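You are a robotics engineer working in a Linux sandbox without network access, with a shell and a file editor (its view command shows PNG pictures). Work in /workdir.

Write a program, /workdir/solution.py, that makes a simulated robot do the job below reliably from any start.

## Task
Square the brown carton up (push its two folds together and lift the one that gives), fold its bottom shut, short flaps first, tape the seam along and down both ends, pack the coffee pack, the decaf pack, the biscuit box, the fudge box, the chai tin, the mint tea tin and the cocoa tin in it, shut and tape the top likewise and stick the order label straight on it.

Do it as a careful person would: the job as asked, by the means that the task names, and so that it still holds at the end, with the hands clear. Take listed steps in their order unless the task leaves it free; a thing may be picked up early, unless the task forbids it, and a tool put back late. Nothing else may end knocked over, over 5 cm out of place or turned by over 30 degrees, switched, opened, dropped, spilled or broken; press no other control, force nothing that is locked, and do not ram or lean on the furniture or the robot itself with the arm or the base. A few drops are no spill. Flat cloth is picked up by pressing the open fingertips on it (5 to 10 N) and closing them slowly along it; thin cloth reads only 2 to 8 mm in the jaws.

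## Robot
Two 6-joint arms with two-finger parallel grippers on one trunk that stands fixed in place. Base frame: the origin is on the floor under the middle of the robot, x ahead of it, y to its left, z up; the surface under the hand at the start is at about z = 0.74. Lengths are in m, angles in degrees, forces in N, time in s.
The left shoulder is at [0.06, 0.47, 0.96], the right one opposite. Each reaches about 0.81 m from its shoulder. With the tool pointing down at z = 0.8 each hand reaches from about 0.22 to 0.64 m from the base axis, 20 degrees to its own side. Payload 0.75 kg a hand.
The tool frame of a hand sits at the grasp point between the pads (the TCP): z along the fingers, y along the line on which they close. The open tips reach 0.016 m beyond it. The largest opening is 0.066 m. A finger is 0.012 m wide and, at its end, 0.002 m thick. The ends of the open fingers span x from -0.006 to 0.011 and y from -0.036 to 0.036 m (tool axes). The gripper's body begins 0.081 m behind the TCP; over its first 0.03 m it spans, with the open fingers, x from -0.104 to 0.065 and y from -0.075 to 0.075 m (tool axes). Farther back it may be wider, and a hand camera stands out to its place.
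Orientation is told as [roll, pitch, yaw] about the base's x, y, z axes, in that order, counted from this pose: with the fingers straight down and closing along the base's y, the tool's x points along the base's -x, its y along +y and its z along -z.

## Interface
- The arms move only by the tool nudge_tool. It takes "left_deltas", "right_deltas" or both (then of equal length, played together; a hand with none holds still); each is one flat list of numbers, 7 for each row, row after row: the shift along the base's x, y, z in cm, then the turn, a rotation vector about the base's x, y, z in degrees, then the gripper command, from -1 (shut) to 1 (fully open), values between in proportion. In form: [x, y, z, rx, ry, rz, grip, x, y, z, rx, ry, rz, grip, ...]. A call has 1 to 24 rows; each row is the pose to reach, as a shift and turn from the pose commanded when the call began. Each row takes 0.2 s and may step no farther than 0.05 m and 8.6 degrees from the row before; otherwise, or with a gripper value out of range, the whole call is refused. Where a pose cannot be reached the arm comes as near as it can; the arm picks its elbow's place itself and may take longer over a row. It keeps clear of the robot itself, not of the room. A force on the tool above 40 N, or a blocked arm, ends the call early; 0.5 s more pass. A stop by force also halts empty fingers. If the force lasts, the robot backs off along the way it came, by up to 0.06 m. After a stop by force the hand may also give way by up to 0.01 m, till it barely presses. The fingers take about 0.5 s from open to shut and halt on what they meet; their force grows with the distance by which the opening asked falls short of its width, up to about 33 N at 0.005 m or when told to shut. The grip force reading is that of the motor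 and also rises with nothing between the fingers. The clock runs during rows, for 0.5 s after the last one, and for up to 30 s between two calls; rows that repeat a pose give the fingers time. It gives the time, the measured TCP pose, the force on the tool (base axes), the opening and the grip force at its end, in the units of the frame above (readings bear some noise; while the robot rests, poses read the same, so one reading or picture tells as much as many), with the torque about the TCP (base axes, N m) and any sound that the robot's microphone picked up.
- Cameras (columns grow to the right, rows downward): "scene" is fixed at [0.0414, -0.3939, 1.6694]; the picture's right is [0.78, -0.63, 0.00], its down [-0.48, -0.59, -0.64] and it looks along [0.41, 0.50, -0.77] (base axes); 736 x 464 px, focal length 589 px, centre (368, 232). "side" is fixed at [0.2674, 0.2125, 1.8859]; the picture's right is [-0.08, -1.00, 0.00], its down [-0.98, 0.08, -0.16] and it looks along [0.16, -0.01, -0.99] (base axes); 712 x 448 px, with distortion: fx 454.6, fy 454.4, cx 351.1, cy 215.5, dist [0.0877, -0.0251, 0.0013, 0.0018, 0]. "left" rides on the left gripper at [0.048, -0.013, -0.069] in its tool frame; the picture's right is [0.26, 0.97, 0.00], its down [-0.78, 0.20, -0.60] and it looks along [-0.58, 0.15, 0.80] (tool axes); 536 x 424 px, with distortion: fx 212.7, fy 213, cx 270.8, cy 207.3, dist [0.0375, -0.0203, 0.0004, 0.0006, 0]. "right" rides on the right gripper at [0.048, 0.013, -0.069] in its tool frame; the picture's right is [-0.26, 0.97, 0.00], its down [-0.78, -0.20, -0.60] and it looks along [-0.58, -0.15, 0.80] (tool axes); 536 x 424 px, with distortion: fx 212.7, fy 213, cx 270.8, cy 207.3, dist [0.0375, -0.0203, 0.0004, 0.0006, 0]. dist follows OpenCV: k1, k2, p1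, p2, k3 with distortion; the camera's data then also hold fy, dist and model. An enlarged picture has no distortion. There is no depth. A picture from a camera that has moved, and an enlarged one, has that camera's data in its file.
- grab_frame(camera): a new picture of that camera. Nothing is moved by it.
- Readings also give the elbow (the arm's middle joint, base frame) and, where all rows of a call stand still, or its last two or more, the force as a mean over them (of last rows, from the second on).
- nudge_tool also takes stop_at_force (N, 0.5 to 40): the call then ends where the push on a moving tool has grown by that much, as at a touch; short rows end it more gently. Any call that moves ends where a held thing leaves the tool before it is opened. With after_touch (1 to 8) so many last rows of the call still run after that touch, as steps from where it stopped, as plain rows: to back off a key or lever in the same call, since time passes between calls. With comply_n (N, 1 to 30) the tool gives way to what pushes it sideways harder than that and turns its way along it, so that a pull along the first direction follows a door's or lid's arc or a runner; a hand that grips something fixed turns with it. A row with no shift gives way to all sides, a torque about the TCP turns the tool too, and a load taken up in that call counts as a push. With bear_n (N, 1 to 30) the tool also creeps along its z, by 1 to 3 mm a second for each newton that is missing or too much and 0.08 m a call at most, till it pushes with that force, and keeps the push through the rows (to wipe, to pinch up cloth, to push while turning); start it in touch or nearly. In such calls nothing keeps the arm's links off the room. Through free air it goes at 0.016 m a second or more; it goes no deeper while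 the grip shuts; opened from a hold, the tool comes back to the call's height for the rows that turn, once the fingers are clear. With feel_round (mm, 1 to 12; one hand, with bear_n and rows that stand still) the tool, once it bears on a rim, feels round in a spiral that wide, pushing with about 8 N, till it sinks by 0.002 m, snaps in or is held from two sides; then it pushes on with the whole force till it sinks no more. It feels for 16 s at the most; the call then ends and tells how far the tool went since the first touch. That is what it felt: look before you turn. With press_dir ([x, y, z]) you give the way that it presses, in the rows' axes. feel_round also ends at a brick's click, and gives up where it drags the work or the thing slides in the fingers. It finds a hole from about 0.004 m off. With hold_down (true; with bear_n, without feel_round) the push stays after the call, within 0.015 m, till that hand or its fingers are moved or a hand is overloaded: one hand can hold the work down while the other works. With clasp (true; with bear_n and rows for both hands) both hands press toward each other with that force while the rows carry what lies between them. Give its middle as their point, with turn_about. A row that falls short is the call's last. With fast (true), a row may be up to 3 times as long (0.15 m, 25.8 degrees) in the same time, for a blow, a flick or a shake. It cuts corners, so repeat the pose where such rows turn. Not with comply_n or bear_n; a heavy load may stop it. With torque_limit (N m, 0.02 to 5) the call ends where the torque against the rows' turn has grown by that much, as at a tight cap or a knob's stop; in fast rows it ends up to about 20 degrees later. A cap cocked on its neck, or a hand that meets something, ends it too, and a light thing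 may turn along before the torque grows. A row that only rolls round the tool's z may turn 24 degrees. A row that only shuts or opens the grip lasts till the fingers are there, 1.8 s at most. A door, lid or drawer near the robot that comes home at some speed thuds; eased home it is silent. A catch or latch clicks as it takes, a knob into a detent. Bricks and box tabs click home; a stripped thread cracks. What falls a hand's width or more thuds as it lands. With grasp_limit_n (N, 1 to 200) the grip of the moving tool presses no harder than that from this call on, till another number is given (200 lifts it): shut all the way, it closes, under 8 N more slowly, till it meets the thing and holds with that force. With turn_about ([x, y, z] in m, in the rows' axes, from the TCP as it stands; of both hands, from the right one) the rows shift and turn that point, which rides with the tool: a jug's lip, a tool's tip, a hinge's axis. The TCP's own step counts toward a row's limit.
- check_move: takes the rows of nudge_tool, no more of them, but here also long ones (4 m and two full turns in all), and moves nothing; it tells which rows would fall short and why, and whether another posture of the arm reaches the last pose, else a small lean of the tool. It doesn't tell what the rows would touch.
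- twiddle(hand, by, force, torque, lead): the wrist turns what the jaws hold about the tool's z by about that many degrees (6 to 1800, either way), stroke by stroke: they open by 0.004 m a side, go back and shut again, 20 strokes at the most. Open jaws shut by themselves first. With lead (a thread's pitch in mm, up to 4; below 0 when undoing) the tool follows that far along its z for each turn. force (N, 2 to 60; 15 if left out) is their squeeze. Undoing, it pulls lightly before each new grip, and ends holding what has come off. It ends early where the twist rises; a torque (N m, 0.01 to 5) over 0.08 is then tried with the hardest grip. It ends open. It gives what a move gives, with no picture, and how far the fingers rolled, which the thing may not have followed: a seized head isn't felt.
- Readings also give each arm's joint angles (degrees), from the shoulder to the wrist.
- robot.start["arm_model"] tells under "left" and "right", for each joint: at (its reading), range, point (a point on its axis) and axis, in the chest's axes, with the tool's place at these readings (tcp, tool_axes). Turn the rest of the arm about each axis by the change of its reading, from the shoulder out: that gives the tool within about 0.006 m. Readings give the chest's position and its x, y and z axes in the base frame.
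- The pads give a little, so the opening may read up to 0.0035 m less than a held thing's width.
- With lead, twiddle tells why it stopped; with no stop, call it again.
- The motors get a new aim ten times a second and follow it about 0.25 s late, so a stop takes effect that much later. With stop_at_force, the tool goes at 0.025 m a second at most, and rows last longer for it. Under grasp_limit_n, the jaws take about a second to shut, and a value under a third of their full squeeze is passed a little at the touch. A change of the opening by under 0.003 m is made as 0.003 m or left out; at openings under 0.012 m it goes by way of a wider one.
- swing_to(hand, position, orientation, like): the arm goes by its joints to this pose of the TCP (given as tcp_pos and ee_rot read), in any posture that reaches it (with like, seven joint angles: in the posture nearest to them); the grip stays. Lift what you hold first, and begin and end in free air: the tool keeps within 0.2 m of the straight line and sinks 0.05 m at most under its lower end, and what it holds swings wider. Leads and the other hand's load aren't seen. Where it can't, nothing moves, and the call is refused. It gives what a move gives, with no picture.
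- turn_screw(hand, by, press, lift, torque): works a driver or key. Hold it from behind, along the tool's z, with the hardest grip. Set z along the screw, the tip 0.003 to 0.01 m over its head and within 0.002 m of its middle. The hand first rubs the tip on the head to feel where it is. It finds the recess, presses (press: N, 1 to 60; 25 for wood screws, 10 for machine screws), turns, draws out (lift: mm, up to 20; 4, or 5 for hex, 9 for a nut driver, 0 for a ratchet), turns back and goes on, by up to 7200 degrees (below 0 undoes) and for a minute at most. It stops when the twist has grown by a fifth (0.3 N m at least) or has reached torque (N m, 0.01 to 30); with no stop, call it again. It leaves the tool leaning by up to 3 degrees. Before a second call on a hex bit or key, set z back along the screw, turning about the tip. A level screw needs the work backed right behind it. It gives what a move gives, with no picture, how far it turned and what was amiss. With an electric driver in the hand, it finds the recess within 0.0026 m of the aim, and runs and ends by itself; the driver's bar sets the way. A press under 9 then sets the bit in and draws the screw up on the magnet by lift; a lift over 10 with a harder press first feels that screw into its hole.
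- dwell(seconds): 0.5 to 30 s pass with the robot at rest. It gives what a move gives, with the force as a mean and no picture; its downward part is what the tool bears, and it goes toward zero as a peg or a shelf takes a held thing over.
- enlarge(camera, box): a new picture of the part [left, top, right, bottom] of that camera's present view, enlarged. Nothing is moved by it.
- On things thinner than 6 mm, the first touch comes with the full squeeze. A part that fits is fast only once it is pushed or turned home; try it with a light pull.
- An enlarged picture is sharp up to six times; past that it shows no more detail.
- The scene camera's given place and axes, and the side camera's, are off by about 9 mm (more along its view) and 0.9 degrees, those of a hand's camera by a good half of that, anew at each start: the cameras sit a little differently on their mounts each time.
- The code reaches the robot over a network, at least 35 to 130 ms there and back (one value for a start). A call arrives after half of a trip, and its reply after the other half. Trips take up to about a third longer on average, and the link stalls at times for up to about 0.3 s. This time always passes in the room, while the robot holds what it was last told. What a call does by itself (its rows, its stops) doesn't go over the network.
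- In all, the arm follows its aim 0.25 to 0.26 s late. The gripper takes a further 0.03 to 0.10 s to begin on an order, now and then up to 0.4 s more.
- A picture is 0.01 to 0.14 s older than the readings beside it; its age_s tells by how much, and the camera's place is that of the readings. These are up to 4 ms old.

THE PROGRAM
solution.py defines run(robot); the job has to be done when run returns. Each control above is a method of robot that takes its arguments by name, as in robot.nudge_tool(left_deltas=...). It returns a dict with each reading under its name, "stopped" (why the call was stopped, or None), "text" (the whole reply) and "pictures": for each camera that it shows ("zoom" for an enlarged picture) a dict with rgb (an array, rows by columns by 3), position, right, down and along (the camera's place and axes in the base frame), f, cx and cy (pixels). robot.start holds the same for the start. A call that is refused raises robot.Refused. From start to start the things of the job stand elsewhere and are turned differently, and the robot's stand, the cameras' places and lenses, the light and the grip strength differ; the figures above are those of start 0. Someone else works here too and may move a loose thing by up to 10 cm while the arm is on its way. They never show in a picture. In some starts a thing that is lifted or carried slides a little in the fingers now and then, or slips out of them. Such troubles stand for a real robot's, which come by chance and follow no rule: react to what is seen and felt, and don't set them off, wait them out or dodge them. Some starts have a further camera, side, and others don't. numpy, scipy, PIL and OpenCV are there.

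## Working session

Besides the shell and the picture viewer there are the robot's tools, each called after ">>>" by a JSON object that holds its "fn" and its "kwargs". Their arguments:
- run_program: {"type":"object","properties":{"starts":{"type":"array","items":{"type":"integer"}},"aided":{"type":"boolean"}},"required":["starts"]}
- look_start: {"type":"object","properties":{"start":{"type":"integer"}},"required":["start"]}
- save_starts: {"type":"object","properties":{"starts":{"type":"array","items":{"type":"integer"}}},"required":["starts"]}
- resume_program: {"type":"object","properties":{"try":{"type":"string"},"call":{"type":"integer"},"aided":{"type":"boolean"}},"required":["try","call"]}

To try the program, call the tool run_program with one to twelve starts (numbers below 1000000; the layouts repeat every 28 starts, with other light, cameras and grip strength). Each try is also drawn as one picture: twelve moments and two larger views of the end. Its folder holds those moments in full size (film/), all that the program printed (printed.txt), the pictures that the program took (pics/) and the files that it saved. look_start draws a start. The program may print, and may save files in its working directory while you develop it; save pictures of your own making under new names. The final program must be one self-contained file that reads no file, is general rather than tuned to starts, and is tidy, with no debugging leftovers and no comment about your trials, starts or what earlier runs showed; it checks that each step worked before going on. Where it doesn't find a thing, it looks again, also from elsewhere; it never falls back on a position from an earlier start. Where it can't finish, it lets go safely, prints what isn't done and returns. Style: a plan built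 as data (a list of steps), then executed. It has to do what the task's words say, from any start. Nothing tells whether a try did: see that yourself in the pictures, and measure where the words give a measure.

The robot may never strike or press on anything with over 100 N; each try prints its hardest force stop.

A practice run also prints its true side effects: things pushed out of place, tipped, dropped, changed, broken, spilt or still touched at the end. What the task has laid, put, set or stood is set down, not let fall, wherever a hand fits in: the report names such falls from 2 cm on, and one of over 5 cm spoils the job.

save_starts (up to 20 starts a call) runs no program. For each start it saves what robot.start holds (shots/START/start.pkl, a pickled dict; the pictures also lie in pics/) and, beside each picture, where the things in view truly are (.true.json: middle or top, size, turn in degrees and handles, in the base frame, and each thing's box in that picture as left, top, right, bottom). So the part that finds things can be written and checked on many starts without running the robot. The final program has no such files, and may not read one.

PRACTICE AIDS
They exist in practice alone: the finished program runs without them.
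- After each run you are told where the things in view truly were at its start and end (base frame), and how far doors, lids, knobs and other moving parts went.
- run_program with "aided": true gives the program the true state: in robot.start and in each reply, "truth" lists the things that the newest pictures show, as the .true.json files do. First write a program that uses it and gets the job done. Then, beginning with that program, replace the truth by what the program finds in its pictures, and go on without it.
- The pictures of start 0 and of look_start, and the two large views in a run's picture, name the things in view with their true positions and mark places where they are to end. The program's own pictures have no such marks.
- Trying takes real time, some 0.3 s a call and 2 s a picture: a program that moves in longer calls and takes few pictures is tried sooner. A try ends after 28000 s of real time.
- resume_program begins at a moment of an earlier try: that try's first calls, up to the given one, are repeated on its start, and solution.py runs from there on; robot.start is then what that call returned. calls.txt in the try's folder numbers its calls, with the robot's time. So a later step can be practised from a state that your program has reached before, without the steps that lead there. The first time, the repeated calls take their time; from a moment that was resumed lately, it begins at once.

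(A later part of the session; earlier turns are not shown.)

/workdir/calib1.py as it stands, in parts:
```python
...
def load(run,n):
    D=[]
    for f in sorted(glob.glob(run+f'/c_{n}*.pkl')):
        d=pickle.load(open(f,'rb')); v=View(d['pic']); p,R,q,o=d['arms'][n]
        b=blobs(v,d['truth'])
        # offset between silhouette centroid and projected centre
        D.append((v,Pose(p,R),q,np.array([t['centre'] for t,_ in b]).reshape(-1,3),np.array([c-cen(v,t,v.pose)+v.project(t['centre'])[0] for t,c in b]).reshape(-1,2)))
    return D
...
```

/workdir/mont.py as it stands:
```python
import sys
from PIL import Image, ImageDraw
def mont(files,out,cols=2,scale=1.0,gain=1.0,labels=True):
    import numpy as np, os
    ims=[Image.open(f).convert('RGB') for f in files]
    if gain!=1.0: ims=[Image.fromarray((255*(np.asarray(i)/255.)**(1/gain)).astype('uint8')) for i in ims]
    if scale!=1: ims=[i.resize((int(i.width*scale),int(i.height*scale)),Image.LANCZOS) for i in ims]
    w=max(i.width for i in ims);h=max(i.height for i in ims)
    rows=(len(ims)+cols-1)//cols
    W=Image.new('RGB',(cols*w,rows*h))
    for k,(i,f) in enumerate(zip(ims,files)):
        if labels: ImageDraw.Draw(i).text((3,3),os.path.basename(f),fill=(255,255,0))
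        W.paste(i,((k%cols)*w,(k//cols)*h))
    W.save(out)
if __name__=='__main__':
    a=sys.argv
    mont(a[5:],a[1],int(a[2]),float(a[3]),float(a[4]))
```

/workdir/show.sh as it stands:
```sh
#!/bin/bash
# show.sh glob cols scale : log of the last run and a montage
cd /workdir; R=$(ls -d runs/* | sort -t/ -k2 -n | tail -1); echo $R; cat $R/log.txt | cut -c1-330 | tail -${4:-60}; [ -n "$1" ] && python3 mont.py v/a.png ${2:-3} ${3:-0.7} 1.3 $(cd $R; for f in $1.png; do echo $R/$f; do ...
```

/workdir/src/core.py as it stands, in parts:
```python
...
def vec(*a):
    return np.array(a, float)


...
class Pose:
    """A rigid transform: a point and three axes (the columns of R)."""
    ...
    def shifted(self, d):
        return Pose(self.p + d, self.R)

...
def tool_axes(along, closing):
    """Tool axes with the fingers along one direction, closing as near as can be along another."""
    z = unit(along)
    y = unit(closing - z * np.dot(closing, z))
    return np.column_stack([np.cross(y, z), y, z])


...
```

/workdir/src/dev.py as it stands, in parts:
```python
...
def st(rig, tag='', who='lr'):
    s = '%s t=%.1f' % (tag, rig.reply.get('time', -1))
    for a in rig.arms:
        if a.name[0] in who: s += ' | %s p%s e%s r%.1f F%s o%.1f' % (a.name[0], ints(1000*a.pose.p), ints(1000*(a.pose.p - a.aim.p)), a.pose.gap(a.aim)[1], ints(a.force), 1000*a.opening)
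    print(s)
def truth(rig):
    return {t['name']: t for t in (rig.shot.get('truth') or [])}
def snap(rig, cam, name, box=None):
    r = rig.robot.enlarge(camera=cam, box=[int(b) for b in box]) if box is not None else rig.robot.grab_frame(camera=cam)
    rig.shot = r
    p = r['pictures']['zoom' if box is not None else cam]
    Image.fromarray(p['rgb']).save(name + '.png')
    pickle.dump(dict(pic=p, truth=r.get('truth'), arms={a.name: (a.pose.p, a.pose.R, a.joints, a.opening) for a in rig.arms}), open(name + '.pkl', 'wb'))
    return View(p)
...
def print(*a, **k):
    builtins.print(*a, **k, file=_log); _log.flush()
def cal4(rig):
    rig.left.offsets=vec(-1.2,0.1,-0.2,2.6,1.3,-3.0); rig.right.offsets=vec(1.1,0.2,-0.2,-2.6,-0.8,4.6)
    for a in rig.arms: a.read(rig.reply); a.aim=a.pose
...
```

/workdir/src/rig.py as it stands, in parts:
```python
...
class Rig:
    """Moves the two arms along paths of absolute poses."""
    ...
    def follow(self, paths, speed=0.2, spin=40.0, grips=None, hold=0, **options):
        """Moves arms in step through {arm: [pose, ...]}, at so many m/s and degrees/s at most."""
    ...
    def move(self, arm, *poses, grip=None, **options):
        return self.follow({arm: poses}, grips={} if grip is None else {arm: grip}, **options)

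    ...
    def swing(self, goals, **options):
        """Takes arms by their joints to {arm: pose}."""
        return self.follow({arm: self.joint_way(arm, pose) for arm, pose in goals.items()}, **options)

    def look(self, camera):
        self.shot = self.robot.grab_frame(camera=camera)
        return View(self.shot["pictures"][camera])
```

>>> {"fn": "run_program", "kwargs": {"starts": [4], "aided": true}}

```text
start 4: the program ran to its end; ended at 15 s after 19 calls; force stops 0; side effects: tp carton is still touched; tp carton right is still touched; tp carton back is still touched; picture: runs/012_start4/film.png
truly, at the start (base frame, m): brown carton middle [0.4, -0.085, 0.742], turned -90.0 degrees; coffee pack middle [0.304, 0.172, 0.757], turned -114.0 degrees; brown carton inside top [0.355, -0.085, 0.828], turned -90.0 degrees; decaf pack middle [0.42, 0.333, 0.757], turned 74.0 degrees; biscuit box middle [0.461, 0.151, 0.755], turned 24.0 degrees; fudge box middle [0.603, -0.041, 0.754], turned -148.0 degrees; chai tin middle [0.575, 0.096, 0.758], turned 164.0 degrees; mint tea tin middle [0.5, 0.245, 0.758], turned 106.0 degrees; cocoa tin middle [0.618, 0.211, 0.758], turned 14.0 degrees; order label middle [0.645, -0.47, 0.815], turned -90.0 degrees; brown carton left bottom flap middle [0.31, -0.05, 0.749], turned to 0.0 degrees (shut 90.0, open 0.0); brown carton front bottom flap middle [0.306, -0.085, 0.742], turned to 0.0 degrees (shut 90.0, open 0.0); brown carton left wall middle [0.4, -0.05, 0.749], turned to 2.0 degrees (shut 90.0, open 0.0); brown carton back bottom flap middle [0.306, -0.255, 0.752], turned to 0.0 degrees (shut 90.0, open 0.0); brown carton back wall middle [0.4, -0.255, 0.752], turned to 178.0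 degrees (shut 90.0, open 0.0); brown carton left top flap middle [0.49, -0.05, 0.749], turned to 0.0 degrees (shut 90.0, open 0.0)
truly, at the end (base frame, m): brown carton middle [0.408, -0.076, 0.75], turned -91.0 degrees; coffee pack middle [0.304, 0.172, 0.757], turned -114.0 degrees; brown carton inside top [0.363, -0.07, 0.837], turned -91.0 degrees; decaf pack middle [0.42, 0.333, 0.757], turned 74.0 degrees; biscuit box middle [0.461, 0.151, 0.755], turned 24.0 degrees; fudge box middle [0.603, -0.041, 0.754], turned -148.0 degrees; chai tin middle [0.575, 0.096, 0.758], turned 164.0 degrees; mint tea tin middle [0.5, 0.245, 0.758], turned 106.0 degrees; cocoa tin middle [0.618, 0.211, 0.758], turned 14.0 degrees; order label middle [0.645, -0.47, 0.815], turned -90.0 degrees; brown carton right wall middle [0.403, -0.281, 0.765], turned to 2.0 degrees (shut 90.0, open 0.0); brown carton left wall middle [0.408, -0.041, 0.755], turned to 2.0 degrees (shut 90.0, open 0.0); brown carton right bottom flap middle [0.314, -0.279, 0.765], turned to -0.0 degrees (shut 90.0, open 0.0); brown carton left bottom flap middle [0.318, -0.039, 0.755], turned to 0.0 degrees (shut 90.0, open 0.0); brown carton back wall middle [0.404, -0.245, 0.77], turned to 178.0 degrees (shut 90.0, open 0.0); brown carton right top flap middle [0.493, -0.282, 0.765], turned to -0.0 degrees (shut 90.0, open 0.0)
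truly, parts that move: brown carton left bottom flap turns from 90 (shut) to 0 (open) degrees: 0 at the start, 0 to 0 on the way, 0 at the end; brown carton front bottom flap turns from 90 (shut) to 0 (open) degrees: 0 at the start, 0 to 0 on the way, 0 at the end; brown carton left wall turns from 90 (shut) to 0 (open) degrees: 2 at the start, 2 to 2 on the way, 2 at the end; brown carton back bottom flap turns from 90 (shut) to 0 (open) degrees: 0 at the start, 0 to 0 on the way, 0 at the end; brown carton back wall turns from 90 (shut) to 0 (open) degrees: 178 at the start, 178 to 178 on the way, 178 at the end; brown carton left top flap turns from 90 (shut) to 0 (open) degrees: 0 at the start, 0 to 0 on the way, 0 at the end; brown carton right wall turns from 90 (shut) to 0 (open) degrees: 2 at the start, 2 to 2 on the way, 2 at the end; brown carton right bottom flap turns from 90 (shut) to 0 (open) degrees: -0 at the start, -0 to -0 on the way, -0 at the end
```

```bash
cd /workdir; ./show.sh 'a[789]' 3 0.8
```

```text
runs/012_start4
 t=4.3 | l p(393,54,768) e(-2,4,4) r0.7 F(0,1,2) o0.0 | r p(393,-392,775) e(-2,0,9) r1.1 F(2,0,2) o0.0
 t=5.3 | l p(392,55,751) e(-3,5,3) r0.6 F(-8,11,12) o0.0 | r p(392,-392,760) e(-3,0,8) r1.0 F(0,0,3) o0.0
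 t=6.8 | l p(393,55,751) e(-2,5,4) r0.8 F(-7,8,11) o0.0 | r p(392,-372,758) e(-3,-14,6) r1.7 F(-4,-9,7) o0.0
    box (402,-76,742) y-90 t0 backW=178 leftB=0 leftW=2 rightB=0 rightT=0 rightW=2
 t=7.9 | l p(393,55,751) e(-2,5,3) r0.9 F(-7,10,10) o0.0 | r p(389,-372,763) e(-6,-13,-4) r2.2 F(-2,-6,-5) o0.0
    box (402,-76,744) y-91 t1 backW=178 leftB=0 leftW=2 rightB=0 rightT=0 rightW=2
 t=9.1 | l p(394,55,750) e(0,8,3) r1.4 F(-8,13,13) o0.0 | r p(391,-372,767) e(-3,-17,-4) r2.3 F(0,-9,-5) o0.0
    box (403,-76,745) y-91 t1 backW=178 leftB=0 leftW=2 rightB=0 rightT=0 rightW=2
 t=10.5 | l p(395,55,751) e(2,11,4) r1.6 F(-7,14,12) o0.0 | r p(393,-372,772) e(0,-21,-3) r2.5 F(3,-11,-6) o0.0
    box (404,-75,747) y-90 t2 backW=178 leftB=0 leftW=2 rightB=0 rightT=0 rightW=2
 t=11.7 | l p(397,55,751) e(5,14,3) r1.9 F(-10,19,16) o0.0 | r p(393,-372,775) e(1,-25,-4) r2.8 F(3,-14,-5) o0.0
    box (405,-76,748) y-91 t2 backW=178 leftB=0 leftW=2 rightB=0 rightT=0 rightW=2
 t=13.0 | l p(398,55,750) e(7,17,3) r2.2 F(-10,21,17) o0.0 | r p(393,-372,780) e(2,-29,-3) r3.0 F(0,-18,-4) o0.0
    box (406,-76,749) y-91 t3 backW=178 leftB=0 leftW=2 rightB=0 rightT=0 rightW=2
 t=14.2 | l p(400,54,750) e(10,19,3) r2.3 F(-10,22,19) o0.0 | r p(393,-371,784) e(3,-33,-3) r3.2 F(1,-18,-5) o0.0
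    box (408,-76,750) y-91 t3 backW=178 leftB=0 leftW=2 rightB=0 rightT=0 rightW=2
```

View /workdir/v/a.png

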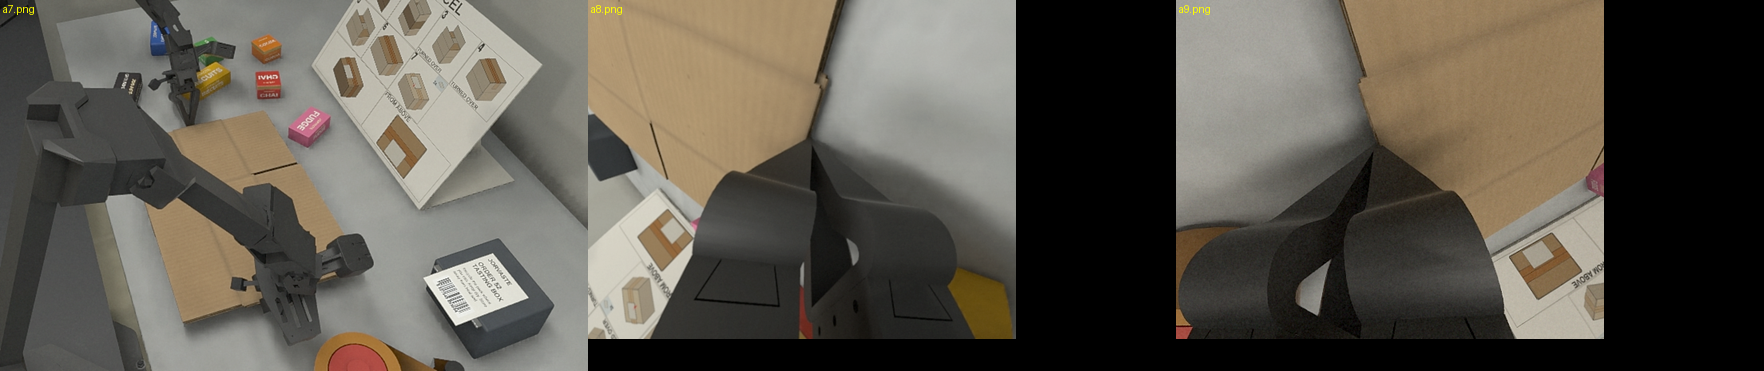

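```bash
cd /workdir; ls; ls runs; wc -l src/*.py; cat build.sh show.sh; cat src/core.py
```

```text
__pycache__
build.sh
calib1.py
mont.py
pics
runs
shots
show.sh
solution.py
src
start0
t1.py
tools.py
v
002_start1
003_start0
004_start0
005_start3
005_start4
006_start4
007_start4
008_start4
009_start4
010_start4
011_start4
012_start4
  151 src/core.py
   43 src/dev.py
   16 src/exp.py
  113 src/rig.py
  323 total
#!/bin/bash
# build.sh file... : concatenates src files into solution.py
cd /workdir; for f in "$@"; do cat src/$f.py; echo; echo; done > solution.py; python3 -m py_compile solution.py
#!/bin/bash
# show.sh glob cols scale : log of the last run and a montage
cd /workdir; R=$(ls -d runs/* | sort -t/ -k2 -n | tail -1); echo $R; cat $R/log.txt | cut -c1-330 | tail -${4:-60}; [ -n "$1" ] && python3 mont.py v/a.png ${2:-3} ${3:-0.7} 1.3 $(cd $R; for f in $1.png; do echo $R/$f; done)
import math
import numpy as np
import cv2
from scipy.spatial.transform import Rotation
from scipy.optimize import least_squares

# ---------------------------------------------------------------- geometry

X, Y, Z = np.eye(3)
DOWN = np.diag([-1.0, 1.0, -1.0])


def vec(*a):
    return np.array(a, float)


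def unit(v):
    v = np.asarray(v, float)
    return v / np.linalg.norm(v)


def norm(v):
    return float(np.linalg.norm(v))


def rot(axis, deg):
    return Rotation.from_rotvec(unit(axis) * math.radians(deg)).as_matrix()


def from_turn(v):
    """The rotation of a rotation vector in degrees."""
    return Rotation.from_rotvec(np.radians(v)).as_matrix()


def turn_of(R):
    """The rotation vector of a rotation, in degrees."""
    return np.degrees(Rotation.from_matrix(R).as_rotvec())


def heading(deg):
    return vec(math.cos(math.radians(deg)), math.sin(math.radians(deg)), 0.0)


def wrap(deg, period=360.0):
    return (deg + period / 2) % period - period / 2


class Pose:
    """A rigid transform: a point and three axes (the columns of R)."""

    def __init__(self, p=(0, 0, 0), R=None):
        self.p = np.array(p, float)
        self.R = np.eye(3) if R is None else np.array(R, float)

    def __matmul__(self, other):
        if isinstance(other, Pose):
            return Pose(self.p + self.R @ other.p, self.R @ other.R)
        return np.asarray(other, float) @ self.R.T + self.p

    def inv(self):
        return Pose(-self.R.T @ self.p, self.R.T)

    def shifted(self, d):
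        return Pose(self.p + d, self.R)

    def turned(self, axis, deg, about=None):
        about = self.p if about is None else about
        Q = rot(axis, deg)
        return Pose(about + Q @ (self.p - about), Q @ self.R)

    def toward(self, other, t):
        return Pose(self.p + t * (other.p - self.p), from_turn(t * turn_of(other.R @ self.R.T)) @ self.R)

    def gap(self, other):
        return norm(other.p - self.p), norm(turn_of(other.R @ self.R.T))


def tool_axes(along, closing):
    """Tool axes with the fingers along one direction, closing as near as can be along another."""
    z = unit(along)
    y = unit(closing - z * np.dot(closing, z))
    return np.column_stack([np.cross(y, z), y, z])


# ---------------------------------------------------------------- arms

UPPER_ARM, UPPER_BEND, FOREARM, HAND = 0.3059, 11.31, 0.300, 0.200
JOINT_RANGE = np.array([[-175, 175], [-104, 70], [2, 178], [-175, 175], [-105, 126], [-175, 175]], float)


class Arm:
    """One arm: its kinematics, its last reading and the pose that it is told to hold."""

    def __init__(self, name, start):
        self.name = name
        self.side = 1.0 if name == "left" else -1.0
        self.shoulder = np.array(start["arm_model"][name]["point"][1]) + start["chest position"]
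        self.offsets, self.mount = np.zeros(6), Pose()
        self.read(start)
        self.aim, self.sent = self.pose, self.told
        self.grip = 1.0 if self.opening > 0.06 else -1.0

    def read(self, reply):
        get = lambda key: reply[self.name + "_" + key]
        self.told = Pose(get("tcp_pos"), Rotation.from_euler("xyz", get("ee_rot"), degrees=True).as_matrix() @ DOWN)
        self.joints = np.delete(np.array(get("joint angles"), float), 2)
        self.pose = self.correction(self.joints) @ self.told @ self.mount
        self.force = np.array(get("force"), float)
        self.torque = np.array(get("ft_torque"), float)
        self.opening = get("opening")

    def correction(self, q):
        """What the joints' offsets do to the tool's pose in this posture."""
        return self.chain(q + self.offsets)[2] @ self.chain(q)[2].inv()

    def posture(self, pose, near):
        """The joint readings, nearest to the given ones, at which the tool truly has this pose."""
        options = [q - self.offsets for q in self.postures(pose @ self.mount.inv())[0]]
        return min(options, key=lambda q: np.abs(wrap(q - near)).sum())

    def order(self, pose, near):
        """The pose to command, so that the tool truly gets to this one, and its posture."""
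        q = self.posture(pose, near)
        return self.correction(q).inv() @ pose @ self.mount.inv(), q

    def chain(self, q):
        """The elbow, the wrist and the tool pose at these joint angles."""
        base = rot(Z, -self.side * q[0])
        elbow = self.shoulder + base @ rot(Y, q[1] + UPPER_BEND) @ Z * UPPER_ARM
        fore = base @ rot(Y, q[1] + q[2])
        wrist = elbow + fore @ Z * FOREARM
        R = fore @ rot(Z, -self.side * q[3]) @ rot(Y, q[4]) @ rot(Z, -self.side * q[5])
        return elbow, wrist, Pose(wrist + R @ Z * HAND, R)

    def postures(self, pose):
        """The two sets of joint angles (elbow up) that give a tool pose, and how far the wrist is stretched out."""
        w = pose.p - pose.R[:, 2] * HAND - self.shoulder
        span = norm(w)
        d = min(max(span, 0.05), UPPER_ARM + FOREARM - 1e-6)
        yaw = math.degrees(math.atan2(w[1], w[0]))
        lean = math.degrees(math.atan2(math.hypot(w[0], w[1]), w[2]))
        inner = math.degrees(math.acos((UPPER_ARM ** 2 + d * d - FOREARM ** 2) / (2 * UPPER_ARM * d)))
        bend = math.degrees(math.acos((d * d - UPPER_ARM ** 2 - FOREARM ** 2) / (2 * UPPER_ARM * FOREARM)))
        q1, q2 = lean - inner - UPPER_BEND, bend + UPPER_BEND
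        M = (rot(Z, yaw) @ rot(Y, q1 + q2)).T @ pose.R
        b = math.degrees(math.acos(min(1.0, max(-1.0, M[2, 2]))))
        a = math.degrees(math.atan2(M[1, 2], M[0, 2]))
        c = math.degrees(math.atan2(M[2, 1], -M[2, 0]))
        s = -self.side
        return [vec(s * yaw, q1, q2, wrap(s * a), b, wrap(s * c)),
                vec(s * yaw, q1, q2, wrap(s * a + 180), -b, wrap(s * c + 180))], span
```

```bash
cd /workdir; cat src/rig.py; cat src/dev.py; cat src/exp.py; cat tools.py
```

```text
# ---------------------------------------------------------------- cameras


class View:
    """A picture with the camera that took it."""

    def __init__(self, data):
        self.rgb = np.ascontiguousarray(data["rgb"])
        R = np.column_stack([data["right"], data["down"], data["along"]])
        self.pose = Pose(data["position"], Rotation.from_matrix(R).as_matrix())
        self.K = np.array([[data["f"], 0, data["cx"]], [0, data.get("fy", data["f"]), data["cy"]], [0, 0, 1.0]])
        self.dist = np.array(data.get("dist", np.zeros(5)), float)

    def project(self, points, pose=None):
        c = (pose or self.pose).inv() @ np.atleast_2d(points)
        depth = np.maximum(c[:, 2], 1e-3)
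        x, y = c[:, 0] / depth, c[:, 1] / depth
        k1, k2, p1, p2, k3 = self.dist
        r2 = np.minimum(x * x + y * y, 3.0)
        g = 1 + r2 * (k1 + r2 * (k2 + r2 * k3))
        u = x * g + 2 * p1 * x * y + p2 * (r2 + 2 * x * x)
        v = y * g + 2 * p2 * x * y + p1 * (r2 + 2 * y * y)
        return np.column_stack([u * self.K[0, 0] + self.K[0, 2], v * self.K[1, 1] + self.K[1, 2]])

    def rays(self, pixels):
        px = np.asarray(pixels, float).reshape(-1, 1, 2)
        n = cv2.undistortPoints(px, self.K, self.dist).reshape(-1, 2)
        d = np.column_stack([n, np.ones(len(n))]) @ self.pose.R.T
        return d / np.linalg.norm(d, axis=1, keepdims=True)

    def on_level(self, pixels, z):
        d = self.rays(pixels)
        return self.pose.p + d * ((z - self.pose.p[2]) / d[:, 2])[:, None]


# ---------------------------------------------------------------- moving

ROW_TIME, MOST_ROWS = 0.2, 24


class Rig:
    """Moves the two arms along paths of absolute poses."""

    def __init__(self, robot):
        self.robot = robot
        self.left, self.right = Arm("left", robot.start), Arm("right", robot.start)
        self.arms = [self.left, self.right]
        self.reply = robot.start

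    def take(self, reply):
        self.reply = reply
        for arm in self.arms:
            arm.read(reply)
        stopped = reply.get("stopped") or ("out of reach" if "out of reach" in reply["text"] else None)
        if stopped:
            for arm in self.arms:
                arm.aim, arm.sent = arm.pose, arm.told
        return stopped

    def play(self, rows, **options):
        """Plays {arm: [(pose, grip), ...]}; gives the reason if it was stopped."""
        count = max(len(r) for r in rows.values())
        calls = -(-count // MOST_ROWS)
        size = -(-count // calls)
        for first in range(0, count, size):
            args = dict(options)
            for arm, own in rows.items():
                own = (own + [own[-1]] * count)[first:min(first + size, count)]
                numbers, q = [], arm.joints
                for pose, grip in own:
                    order, q = arm.order(pose, q)
                    numbers += [*(100 * (order.p - arm.sent.p)), *turn_of(order.R @ arm.sent.R.T), grip]
                args[arm.name + "_deltas"] = [float(v) for v in numbers]
                arm.aim, arm.sent, arm.grip = pose, order, grip
            stopped = self.take(self.robot.nudge_tool(**args))
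            if stopped:
                return stopped
        return None

    def follow(self, paths, speed=0.2, spin=40.0, grips=None, hold=0, **options):
        """Moves arms in step through {arm: [pose, ...]}, at so many m/s and degrees/s at most."""
        rows = {arm: [] for arm in paths}
        legs = max(len(p) for p in paths.values())
        way = {arm: [arm.aim] + list(p) + [p[-1]] * (legs - len(p)) for arm, p in paths.items()}
        lengths = [max(max(w[k].gap(w[k + 1])[0] / (speed * ROW_TIME), w[k].gap(w[k + 1])[1] / (spin * ROW_TIME))
                       for w in way.values()) for k in range(legs)]
        for k, length in enumerate(lengths):
            n = max(1, math.ceil(length - 1e-6))
            for arm, w in way.items():
                grip = (grips or {}).get(arm, arm.grip)
                rows[arm] += [(w[k].toward(w[k + 1], (i + 1) / n), grip) for i in range(n)]
        for r in rows.values():
            r += [r[-1]] * hold
        return self.play(rows, **options)

    def move(self, arm, *poses, grip=None, **options):
        return self.follow({arm: poses}, grips={} if grip is None else {arm: grip}, **options)

    def joint_way(self, arm, pose, q=None):
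        """Poses along the straight way, in joint angles, to a pose."""
        first = arm.posture(arm.aim, arm.joints)
        if q is None:
            q = arm.postures(pose @ arm.mount.inv())[0][0] - arm.offsets
        n = max(1, math.ceil(np.abs(q - first).max() / 6))
        return [arm.chain(first + (q - first) * k / n + arm.offsets)[2] @ arm.mount for k in range(1, n)] + [pose]

    def swing(self, goals, **options):
        """Takes arms by their joints to {arm: pose}."""
        return self.follow({arm: self.joint_way(arm, pose) for arm, pose in goals.items()}, **options)

    def look(self, camera):
        self.shot = self.robot.grab_frame(camera=camera)
        return View(self.shot["pictures"][camera])
import time, json, pickle
from PIL import Image
np.set_printoptions(precision=4, suppress=True, linewidth=200)
def ints(v): return '(' + ','.join(str(int(round(x))) for x in v) + ')'
def st(rig, tag='', who='lr'):
    s = '%s t=%.1f' % (tag, rig.reply.get('time', -1))
    for a in rig.arms:
        if a.name[0] in who: s += ' | %s p%s e%s r%.1f F%s o%.1f' % (a.name[0], ints(1000*a.pose.p), ints(1000*(a.pose.p - a.aim.p)), a.pose.gap(a.aim)[1], ints(a.force), 1000*a.opening)
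    print(s)
def truth(rig):
    return {t['name']: t for t in (rig.shot.get('truth') or [])}
def snap(rig, cam, name, box=None):
    r = rig.robot.enlarge(camera=cam, box=[int(b) for b in box]) if box is not None else rig.robot.grab_frame(camera=cam)
    rig.shot = r
    p = r['pictures']['zoom' if box is not None else cam]
    Image.fromarray(p['rgb']).save(name + '.png')
    pickle.dump(dict(pic=p, truth=r.get('truth'), arms={a.name: (a.pose.p, a.pose.R, a.joints, a.opening) for a in rig.arms}), open(name + '.pkl', 'wb'))
    return View(p)
def zoom(rig, cam, name, at, size):
    v = View(rig.robot.start['pictures'][cam]) if cam in rig.robot.start.get('pictures', {}) else getattr(rig, '_v' + cam, None)
    if v is None:
        v = rig.look(cam); setattr(rig, '_v' + cam, v)
    c = v.project(at)[0]; h = size / 2 * v.K[0, 0] / norm(v.pose.p - at)
    H, W = v.rgb.shape[:2]
    return snap(rig, cam, name, [max(0, c[0] - h * 1.5), max(0, c[1] - h), min(W, c[0] + h * 1.5), min(H, c[1] + h)])
import builtins
_log = open('log.txt', 'w')
def print(*a, **k):
    builtins.print(*a, **k, file=_log); _log.flush()
def cal4(rig):
    rig.left.offsets=vec(-1.2,0.1,-0.2,2.6,1.3,-3.0); rig.right.offsets=vec(1.1,0.2,-0.2,-2.6,-0.8,4.6)
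    for a in rig.arms: a.read(rig.reply); a.aim=a.pose
def parts(rig, cam=None):
    if cam: rig.look(cam)
    T=truth(rig); c=T.get('brown carton')
    f=lambda t:'%s y%d t%d'%(ints(1000*np.array(t['centre'])),t['yaw'],t['tilt'])
    print('    box', f(c) if c else None, ' '.join(sorted('%s=%d'%(k.replace('brown carton ','').replace(' bottom flap','B').replace(' top flap','T').replace(' wall','W'),round(t['now'])) for k,t in T.items() if 'now' in t)), *['gun '+f(t) for k,t in T.items() if 'gun' in k])
_take = Rig.take
def _take2(self, reply):
    extra = [l for l in reply['text'].split('\n') if not l.startswith(('time:', 'left_', 'right_', 'chest')) and 'joints allow' not in l and 'stops so far' not in l]
    if extra: print('  >> t=%.1f' % reply.get('time', -1), ' / '.join(extra)[:200])
    return _take(self, reply)
Rig.take = _take2
def run(robot):
    rig = Rig(robot); L, R = rig.arms; cal4(rig)
    cx, yl, yr, yh = 0.395, 0.035, -0.375, -0.205
    def P(y,z,tilt,closing):
        d=vec(0,math.sin(math.radians(tilt)),-math.cos(math.radians(tilt)))
        return Pose(vec(cx,y,z)-0.016*d,tool_axes(d,closing))
    PL=P(yl+0.006,0.741,-35,Y); PR=P(yr-0.012,0.741,20,Y)
    rig.swing({L:PL.shifted(0.1*Z),R:PR.shifted(0.12*Z)},grips={R:-1,L:-1})
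    rig.follow({L:[PL.shifted(0.01*Z)],R:[PR.shifted(0.01*Z)]}); st(rig)
    rig.follow({L:[PL.shifted(-0.007*Z)],R:[PR.shifted(-0.004*Z)]},speed=0.05); st(rig)
    rig.follow({R:[R.aim.shifted(0.034*Y)]},speed=0.05); st(rig); parts(rig,'right')
    B=[200,130,620,464]
    rig.move(R,R.aim.shifted(0.015*Z),speed=0.05); st(rig); snap(rig,'scene','a2',B); parts(rig)
    for i in range(5):
        rig.follow({L:[L.aim.shifted(vec(-0.001,-0.003,0))],R:[R.aim.shifted(vec(-0.001,0.004,0.004))]},speed=0.05); st(rig); snap(rig,'scene',f'a{i+3}',B); parts(rig)
    snap(rig,'left','a8'); snap(rig,'right','a9')
import sys,pickle,json,glob,os
sys.path.insert(0,'/workdir/src')
_src=''.join(open(f'/workdir/src/{n}.py').read()+'\n' for n in ('core','rig'))
exec(_src)
from PIL import Image
np.set_printoptions(precision=4, suppress=True, linewidth=200)
def load_pic(path):
    d=json.load(open(path+'.json')); d['rgb']=np.asarray(Image.open(path+'.png').convert('RGB')); return View(d)
def ortho(view,frame,xr,yr,res):
    xs=np.arange(xr[0],xr[1],res); ys=np.arange(yr[1],yr[0],-res)
    G=np.stack(np.meshgrid(xs,ys),-1).reshape(-1,2)
    px=view.project(frame@np.column_stack([G,np.zeros(len(G))])).reshape(len(ys),len(xs),2).astype('float32')
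    return cv2.remap(view.rgb,px[...,0]-0.5,px[...,1]-0.5,cv2.INTER_CUBIC)
def last(k=-1): return sorted(glob.glob('/workdir/runs/*'),key=lambda s:int(os.path.basename(s).split('_')[0]))[k]
def corners(t):
    s=np.array(t['size'])/2
    C=np.array([[a,b,c] for a in(-1,1) for b in(-1,1) for c in(-1,1)])*s
    return Pose(t['centre'],rot(Z,t['yaw']))@C
def fit_boxes(v,things,quiet=True):
    H,W=v.rgb.shape[:2]
    ts=[t for t in things if 'box' in t and 'size' in t and 'carton' not in t['name'] and 'gun' not in t['name'] and t.get('tilt',0)==0]
    def res(x):
        P=Pose(v.pose.p+x[:3],from_turn(x[3:]*100)@v.pose.R); r=[]
        for t in ts:
            px=v.project(corners(t),P); b=np.r_[px.min(0),px.max(0)]
            m=(np.array(t['box'])>1)&(np.array(t['box'])<np.array([W,H,W,H])-2)
            r.append((b-t['box'])*m)
        return np.r_[np.concatenate(r),x[:3]*20]
    s=least_squares(res,np.zeros(6),loss='soft_l1',f_scale=1.0)
    s=least_squares(res,s.x,loss='cauchy',f_scale=1.0)
    return s.x[:3],s.x[3:]*100,s.fun[:-3].reshape(-1,4)
```

View /workdir/start0/pics/000_scene.png

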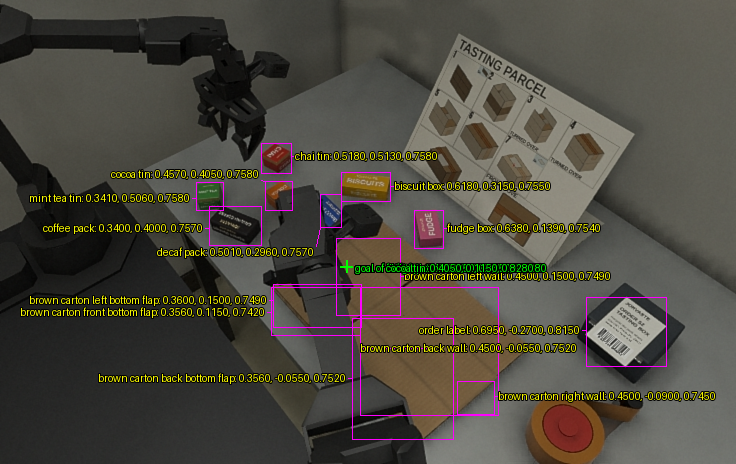

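```bash
cd /workdir; cat runs/012_start4/log.txt | cut -c1-250; ls runs/012_start4 runs/012_start4/film; python3 -c "
import json
d=json.load(open('shots/4/pics/000_scene.true.json')) if __import__('os').path.exists('shots/4/pics/000_scene.true.json') else None
import glob
print(glob.glob('shots/4/*/*'))
for t in (d if isinstance(d,list) else d.get('things',d)): print(t)
" | cut -c1-400
```

```text
 t=4.3 | l p(393,54,768) e(-2,4,4) r0.7 F(0,1,2) o0.0 | r p(393,-392,775) e(-2,0,9) r1.1 F(2,0,2) o0.0
 t=5.3 | l p(392,55,751) e(-3,5,3) r0.6 F(-8,11,12) o0.0 | r p(392,-392,760) e(-3,0,8) r1.0 F(0,0,3) o0.0
 t=6.8 | l p(393,55,751) e(-2,5,4) r0.8 F(-7,8,11) o0.0 | r p(392,-372,758) e(-3,-14,6) r1.7 F(-4,-9,7) o0.0
    box (402,-76,742) y-90 t0 backW=178 leftB=0 leftW=2 rightB=0 rightT=0 rightW=2
 t=7.9 | l p(393,55,751) e(-2,5,3) r0.9 F(-7,10,10) o0.0 | r p(389,-372,763) e(-6,-13,-4) r2.2 F(-2,-6,-5) o0.0
    box (402,-76,744) y-91 t1 backW=178 leftB=0 leftW=2 rightB=0 rightT=0 rightW=2
 t=9.1 | l p(394,55,750) e(0,8,3) r1.4 F(-8,13,13) o0.0 | r p(391,-372,767) e(-3,-17,-4) r2.3 F(0,-9,-5) o0.0
    box (403,-76,745) y-91 t1 backW=178 leftB=0 leftW=2 rightB=0 rightT=0 rightW=2
 t=10.5 | l p(395,55,751) e(2,11,4) r1.6 F(-7,14,12) o0.0 | r p(393,-372,772) e(0,-21,-3) r2.5 F(3,-11,-6) o0.0
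    box (404,-75,747) y-90 t2 backW=178 leftB=0 leftW=2 rightB=0 rightT=0 rightW=2
 t=11.7 | l p(397,55,751) e(5,14,3) r1.9 F(-10,19,16) o0.0 | r p(393,-372,775) e(1,-25,-4) r2.8 F(3,-14,-5) o0.0
    box (405,-76,748) y-91 t2 backW=178 leftB=0 leftW=2 rightB=0 rightT=0 rightW=2
 t=13.0 | l p(398,55,750) e(7,17,3) r2.2 F(-10,21,17) o0.0 | r p(393,-372,780) e(2,-29,-3) r3.0 F(0,-18,-4) o0.0
    box (406,-76,749) y-91 t3 backW=178 leftB=0 leftW=2 rightB=0 rightT=0 rightW=2
 t=14.2 | l p(400,54,750) e(10,19,3) r2.3 F(-10,22,19) o0.0 | r p(393,-371,784) e(3,-33,-3) r3.2 F(1,-18,-5) o0.0
    box (408,-76,750) y-91 t3 backW=178 leftB=0 leftW=2 rightB=0 rightT=0 rightW=2
runs/012_start4:
a2.pkl
a2.png
a3.pkl
a3.png
a4.pkl
a4.png
a5.pkl
a5.png
a6.pkl
a6.png
a7.pkl
a7.png
a8.pkl
a8.png
a9.pkl
a9.png
calls.txt
film
film.png
log.txt
pics
printed.txt
solution.py

runs/012_start4/film:
00_0s.png
01_0s.png
02_5s.png
03_5s.png
04_5s.png
05_5s.png
06_10s.png
07_10s.png
08_10s.png
09_10s.png
10_15s.png
11_15s.png
['shots/4/pics/000_scene.png', 'shots/4/pics/000_left.json', 'shots/4/pics/000_left.png', 'shots/4/pics/000_side.true.json', 'shots/4/pics/000_scene.json', 'shots/4/pics/000_scene.true.json', 'shots/4/pics/000_right.true.json', 'shots/4/pics/000_right.png', 'shots/4/pics/000_left.true.json', 'shots/4/pics/000_side.json', 'shots/4/pics/000_right.json', 'shots/4/pics/000_side.png']
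{'name': 'brown carton', 'centre': [0.4, -0.085, 0.742], 'size': [0.24, 0.101, 0.004], 'yaw': -90.0, 'tilt': 0, 'foot_top_z': [0.74, 0.743]}
{'name': 'coffee pack', 'centre': [0.304, 0.172, 0.757], 'size': [0.095, 0.048, 0.034], 'yaw': -114.0, 'tilt': 0, 'foot_top_z': [0.74, 0.774], 'box': [243, 195, 274, 233]}
{'name': 'brown carton inside', 'top': [0.355, -0.085, 0.828], 'size': [0.228, 0.158], 'yaw': -90.0}
{'name': 'decaf pack', 'centre': [0.42, 0.333, 0.757], 'size': [0.095, 0.048, 0.034], 'yaw': 74.0, 'tilt': 0, 'foot_top_z': [0.74, 0.774], 'box': [280, 154, 301, 181]}
{'name': 'biscuit box', 'centre': [0.461, 0.151, 0.755], 'size': [0.1, 0.045, 0.03], 'yaw': 24.0, 'tilt': 0, 'foot_top_z': [0.74, 0.77], 'box': [306, 186, 353, 224]}
{'name': 'fudge box', 'centre': [0.603, -0.041, 0.754], 'size': [0.075, 0.045, 0.028], 'yaw': -148.0, 'tilt': 0, 'foot_top_z': [0.74, 0.768], 'box': [405, 226, 443, 263]}
{'name': 'chai tin', 'centre': [0.575, 0.096, 0.758], 'size': [0.048, 0.048, 0.036], 'yaw': 164.0, 'tilt': 0, 'foot_top_z': [0.74, 0.776], 'box': [375, 194, 399, 220]}
{'name': 'mint tea tin', 'centre': [0.5, 0.245, 0.758], 'size': [0.048, 0.048, 0.036], 'yaw': 106.0, 'tilt': 0, 'foot_top_z': [0.74, 0.776], 'box': [320, 163, 347, 190]}
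{'name': 'cocoa tin', 'centre': [0.618, 0.211, 0.758], 'size': [0.048, 0.048, 0.036], 'yaw': 14.0, 'tilt': 0, 'foot_top_z': [0.74, 0.776], 'box': [371, 161, 399, 188]}
{'name': 'order label', 'centre': [0.645, -0.47, 0.815], 'size': [0.076, 0.114, 0.0], 'yaw': -90.0, 'tilt': 0, 'foot_top_z': [0.814, 0.816], 'box': [527, 358, 621, 423]}
{'name': 'brown carton left bottom flap', 'centre': [0.31, -0.05, 0.749], 'handles': [[0.275, -0.077, 0.75]], 'moves': 'turns', 'axis': [0.0, -1.0, 0.03], 'pivot': [0.353, -0.05, 0.749], 'now': 0.0, 'shut_open': [90.0, 0.0], 'box': [257, 253, 322, 321]}
{'name': 'brown carton front bottom flap', 'centre': [0.306, -0.085, 0.742], 'handles': [[0.271, -0.046, 0.742]], 'moves': 'turns', 'axis': [0.0, 1.0, 0.0], 'pivot': [0.349, -0.085, 0.742], 'now': 0.0, 'shut_open': [90.0, 0.0], 'box': [255, 264, 319, 355]}
{'name': 'brown carton left wall', 'centre': [0.4, -0.05, 0.749], 'moves': 'turns', 'axis': [-1.0, 0.0, 0.0], 'pivot': [0.4, -0.135, 0.75], 'now': 2.0, 'shut_open': [90.0, 0.0], 'box': [297, 241, 370, 309]}
{'name': 'brown carton back bottom flap', 'centre': [0.306, -0.255, 0.752], 'handles': [[0.272, -0.294, 0.752]], 'moves': 'turns', 'axis': [0.0, -1.0, 0.0], 'pivot': [0.349, -0.255, 0.752], 'now': 0.0, 'shut_open': [90.0, 0.0], 'box': [275, 311, 365, 438]}
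{'name': 'brown carton back wall', 'centre': [0.4, -0.255, 0.752], 'moves': 'turns', 'axis': [-1.0, 0.0, 0.0], 'pivot': [0.4, -0.375, 0.75], 'now': 178.0, 'shut_open': [90.0, 0.0], 'box': [320, 295, 426, 421]}
{'name': 'brown carton left top flap', 'centre': [0.49, -0.05, 0.749], 'handles': [[0.525, -0.05, 0.749]], 'moves': 'turns', 'axis': [0.0, 1.0, -0.03], 'pivot': [0.447, -0.05, 0.749], 'now': 0.0, 'shut_open': [90.0, 0.0], 'box': [341, 233, 411, 295]}
```

```bash
cd /workdir; cat > src/exp.py <<'EOF'
def ang(rig, cam='right'):
    rig.look(cam); T=truth(rig); c=T.get('brown carton')
    print('    box', c and (c['centre'], c['yaw'], c['tilt']), {k[13:]:t['now'] for k,t in T.items() if 'wall' in k})
def run(robot):
    rig = Rig(robot); L, R = rig.arms; cal4(rig)
    cx, yl, yr, yh = 0.395, 0.035, -0.375, -0.205
    def P(y,z,tilt,closing):
        d=vec(0,math.sin(math.radians(tilt)),-math.cos(math.radians(tilt)))
        return Pose(vec(cx,y,z)-0.016*d,tool_axes(d,closing))
    PL=P(yl+0.006,0.741,-45,Y); PR=P(yr-0.012,0.741,8,Y)
    rig.swing({L:PL.shifted(0.1*Z),R:PR.shifted(0.12*Z)},grips={R:-1,L:-1})
    rig.follow({L:[PL.shifted(0.01*Z)],R:[PR.shifted(0.01*Z)]}); st(rig)
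    rig.follow({L:[PL.shifted(-0.012*Z)],R:[PR.shifted(-0.004*Z)]},speed=0.05); st(rig)
    rig.follow({R:[R.aim.shifted(0.030*Y)]},speed=0.05); st(rig); ang(rig)
    snap(rig,'right','a1'); snap(rig,'left','a2')
    B=[200,130,620,464]
    rig.move(R,R.aim.shifted(0.015*Z),speed=0.05); st(rig); ang(rig)
    for i,f in enumerate((15,20,25,30)):
        print(rig.move(R,R.aim.shifted(0.008*Z),hold=12,bear_n=f,press_dir=[0,1,0])); R.aim,R.sent=R.pose,R.told; st(rig); ang(rig); snap(rig,'scene',f'a{i+3}',B)
EOF
./build.sh core rig dev exp
```

```text
(no output)
```

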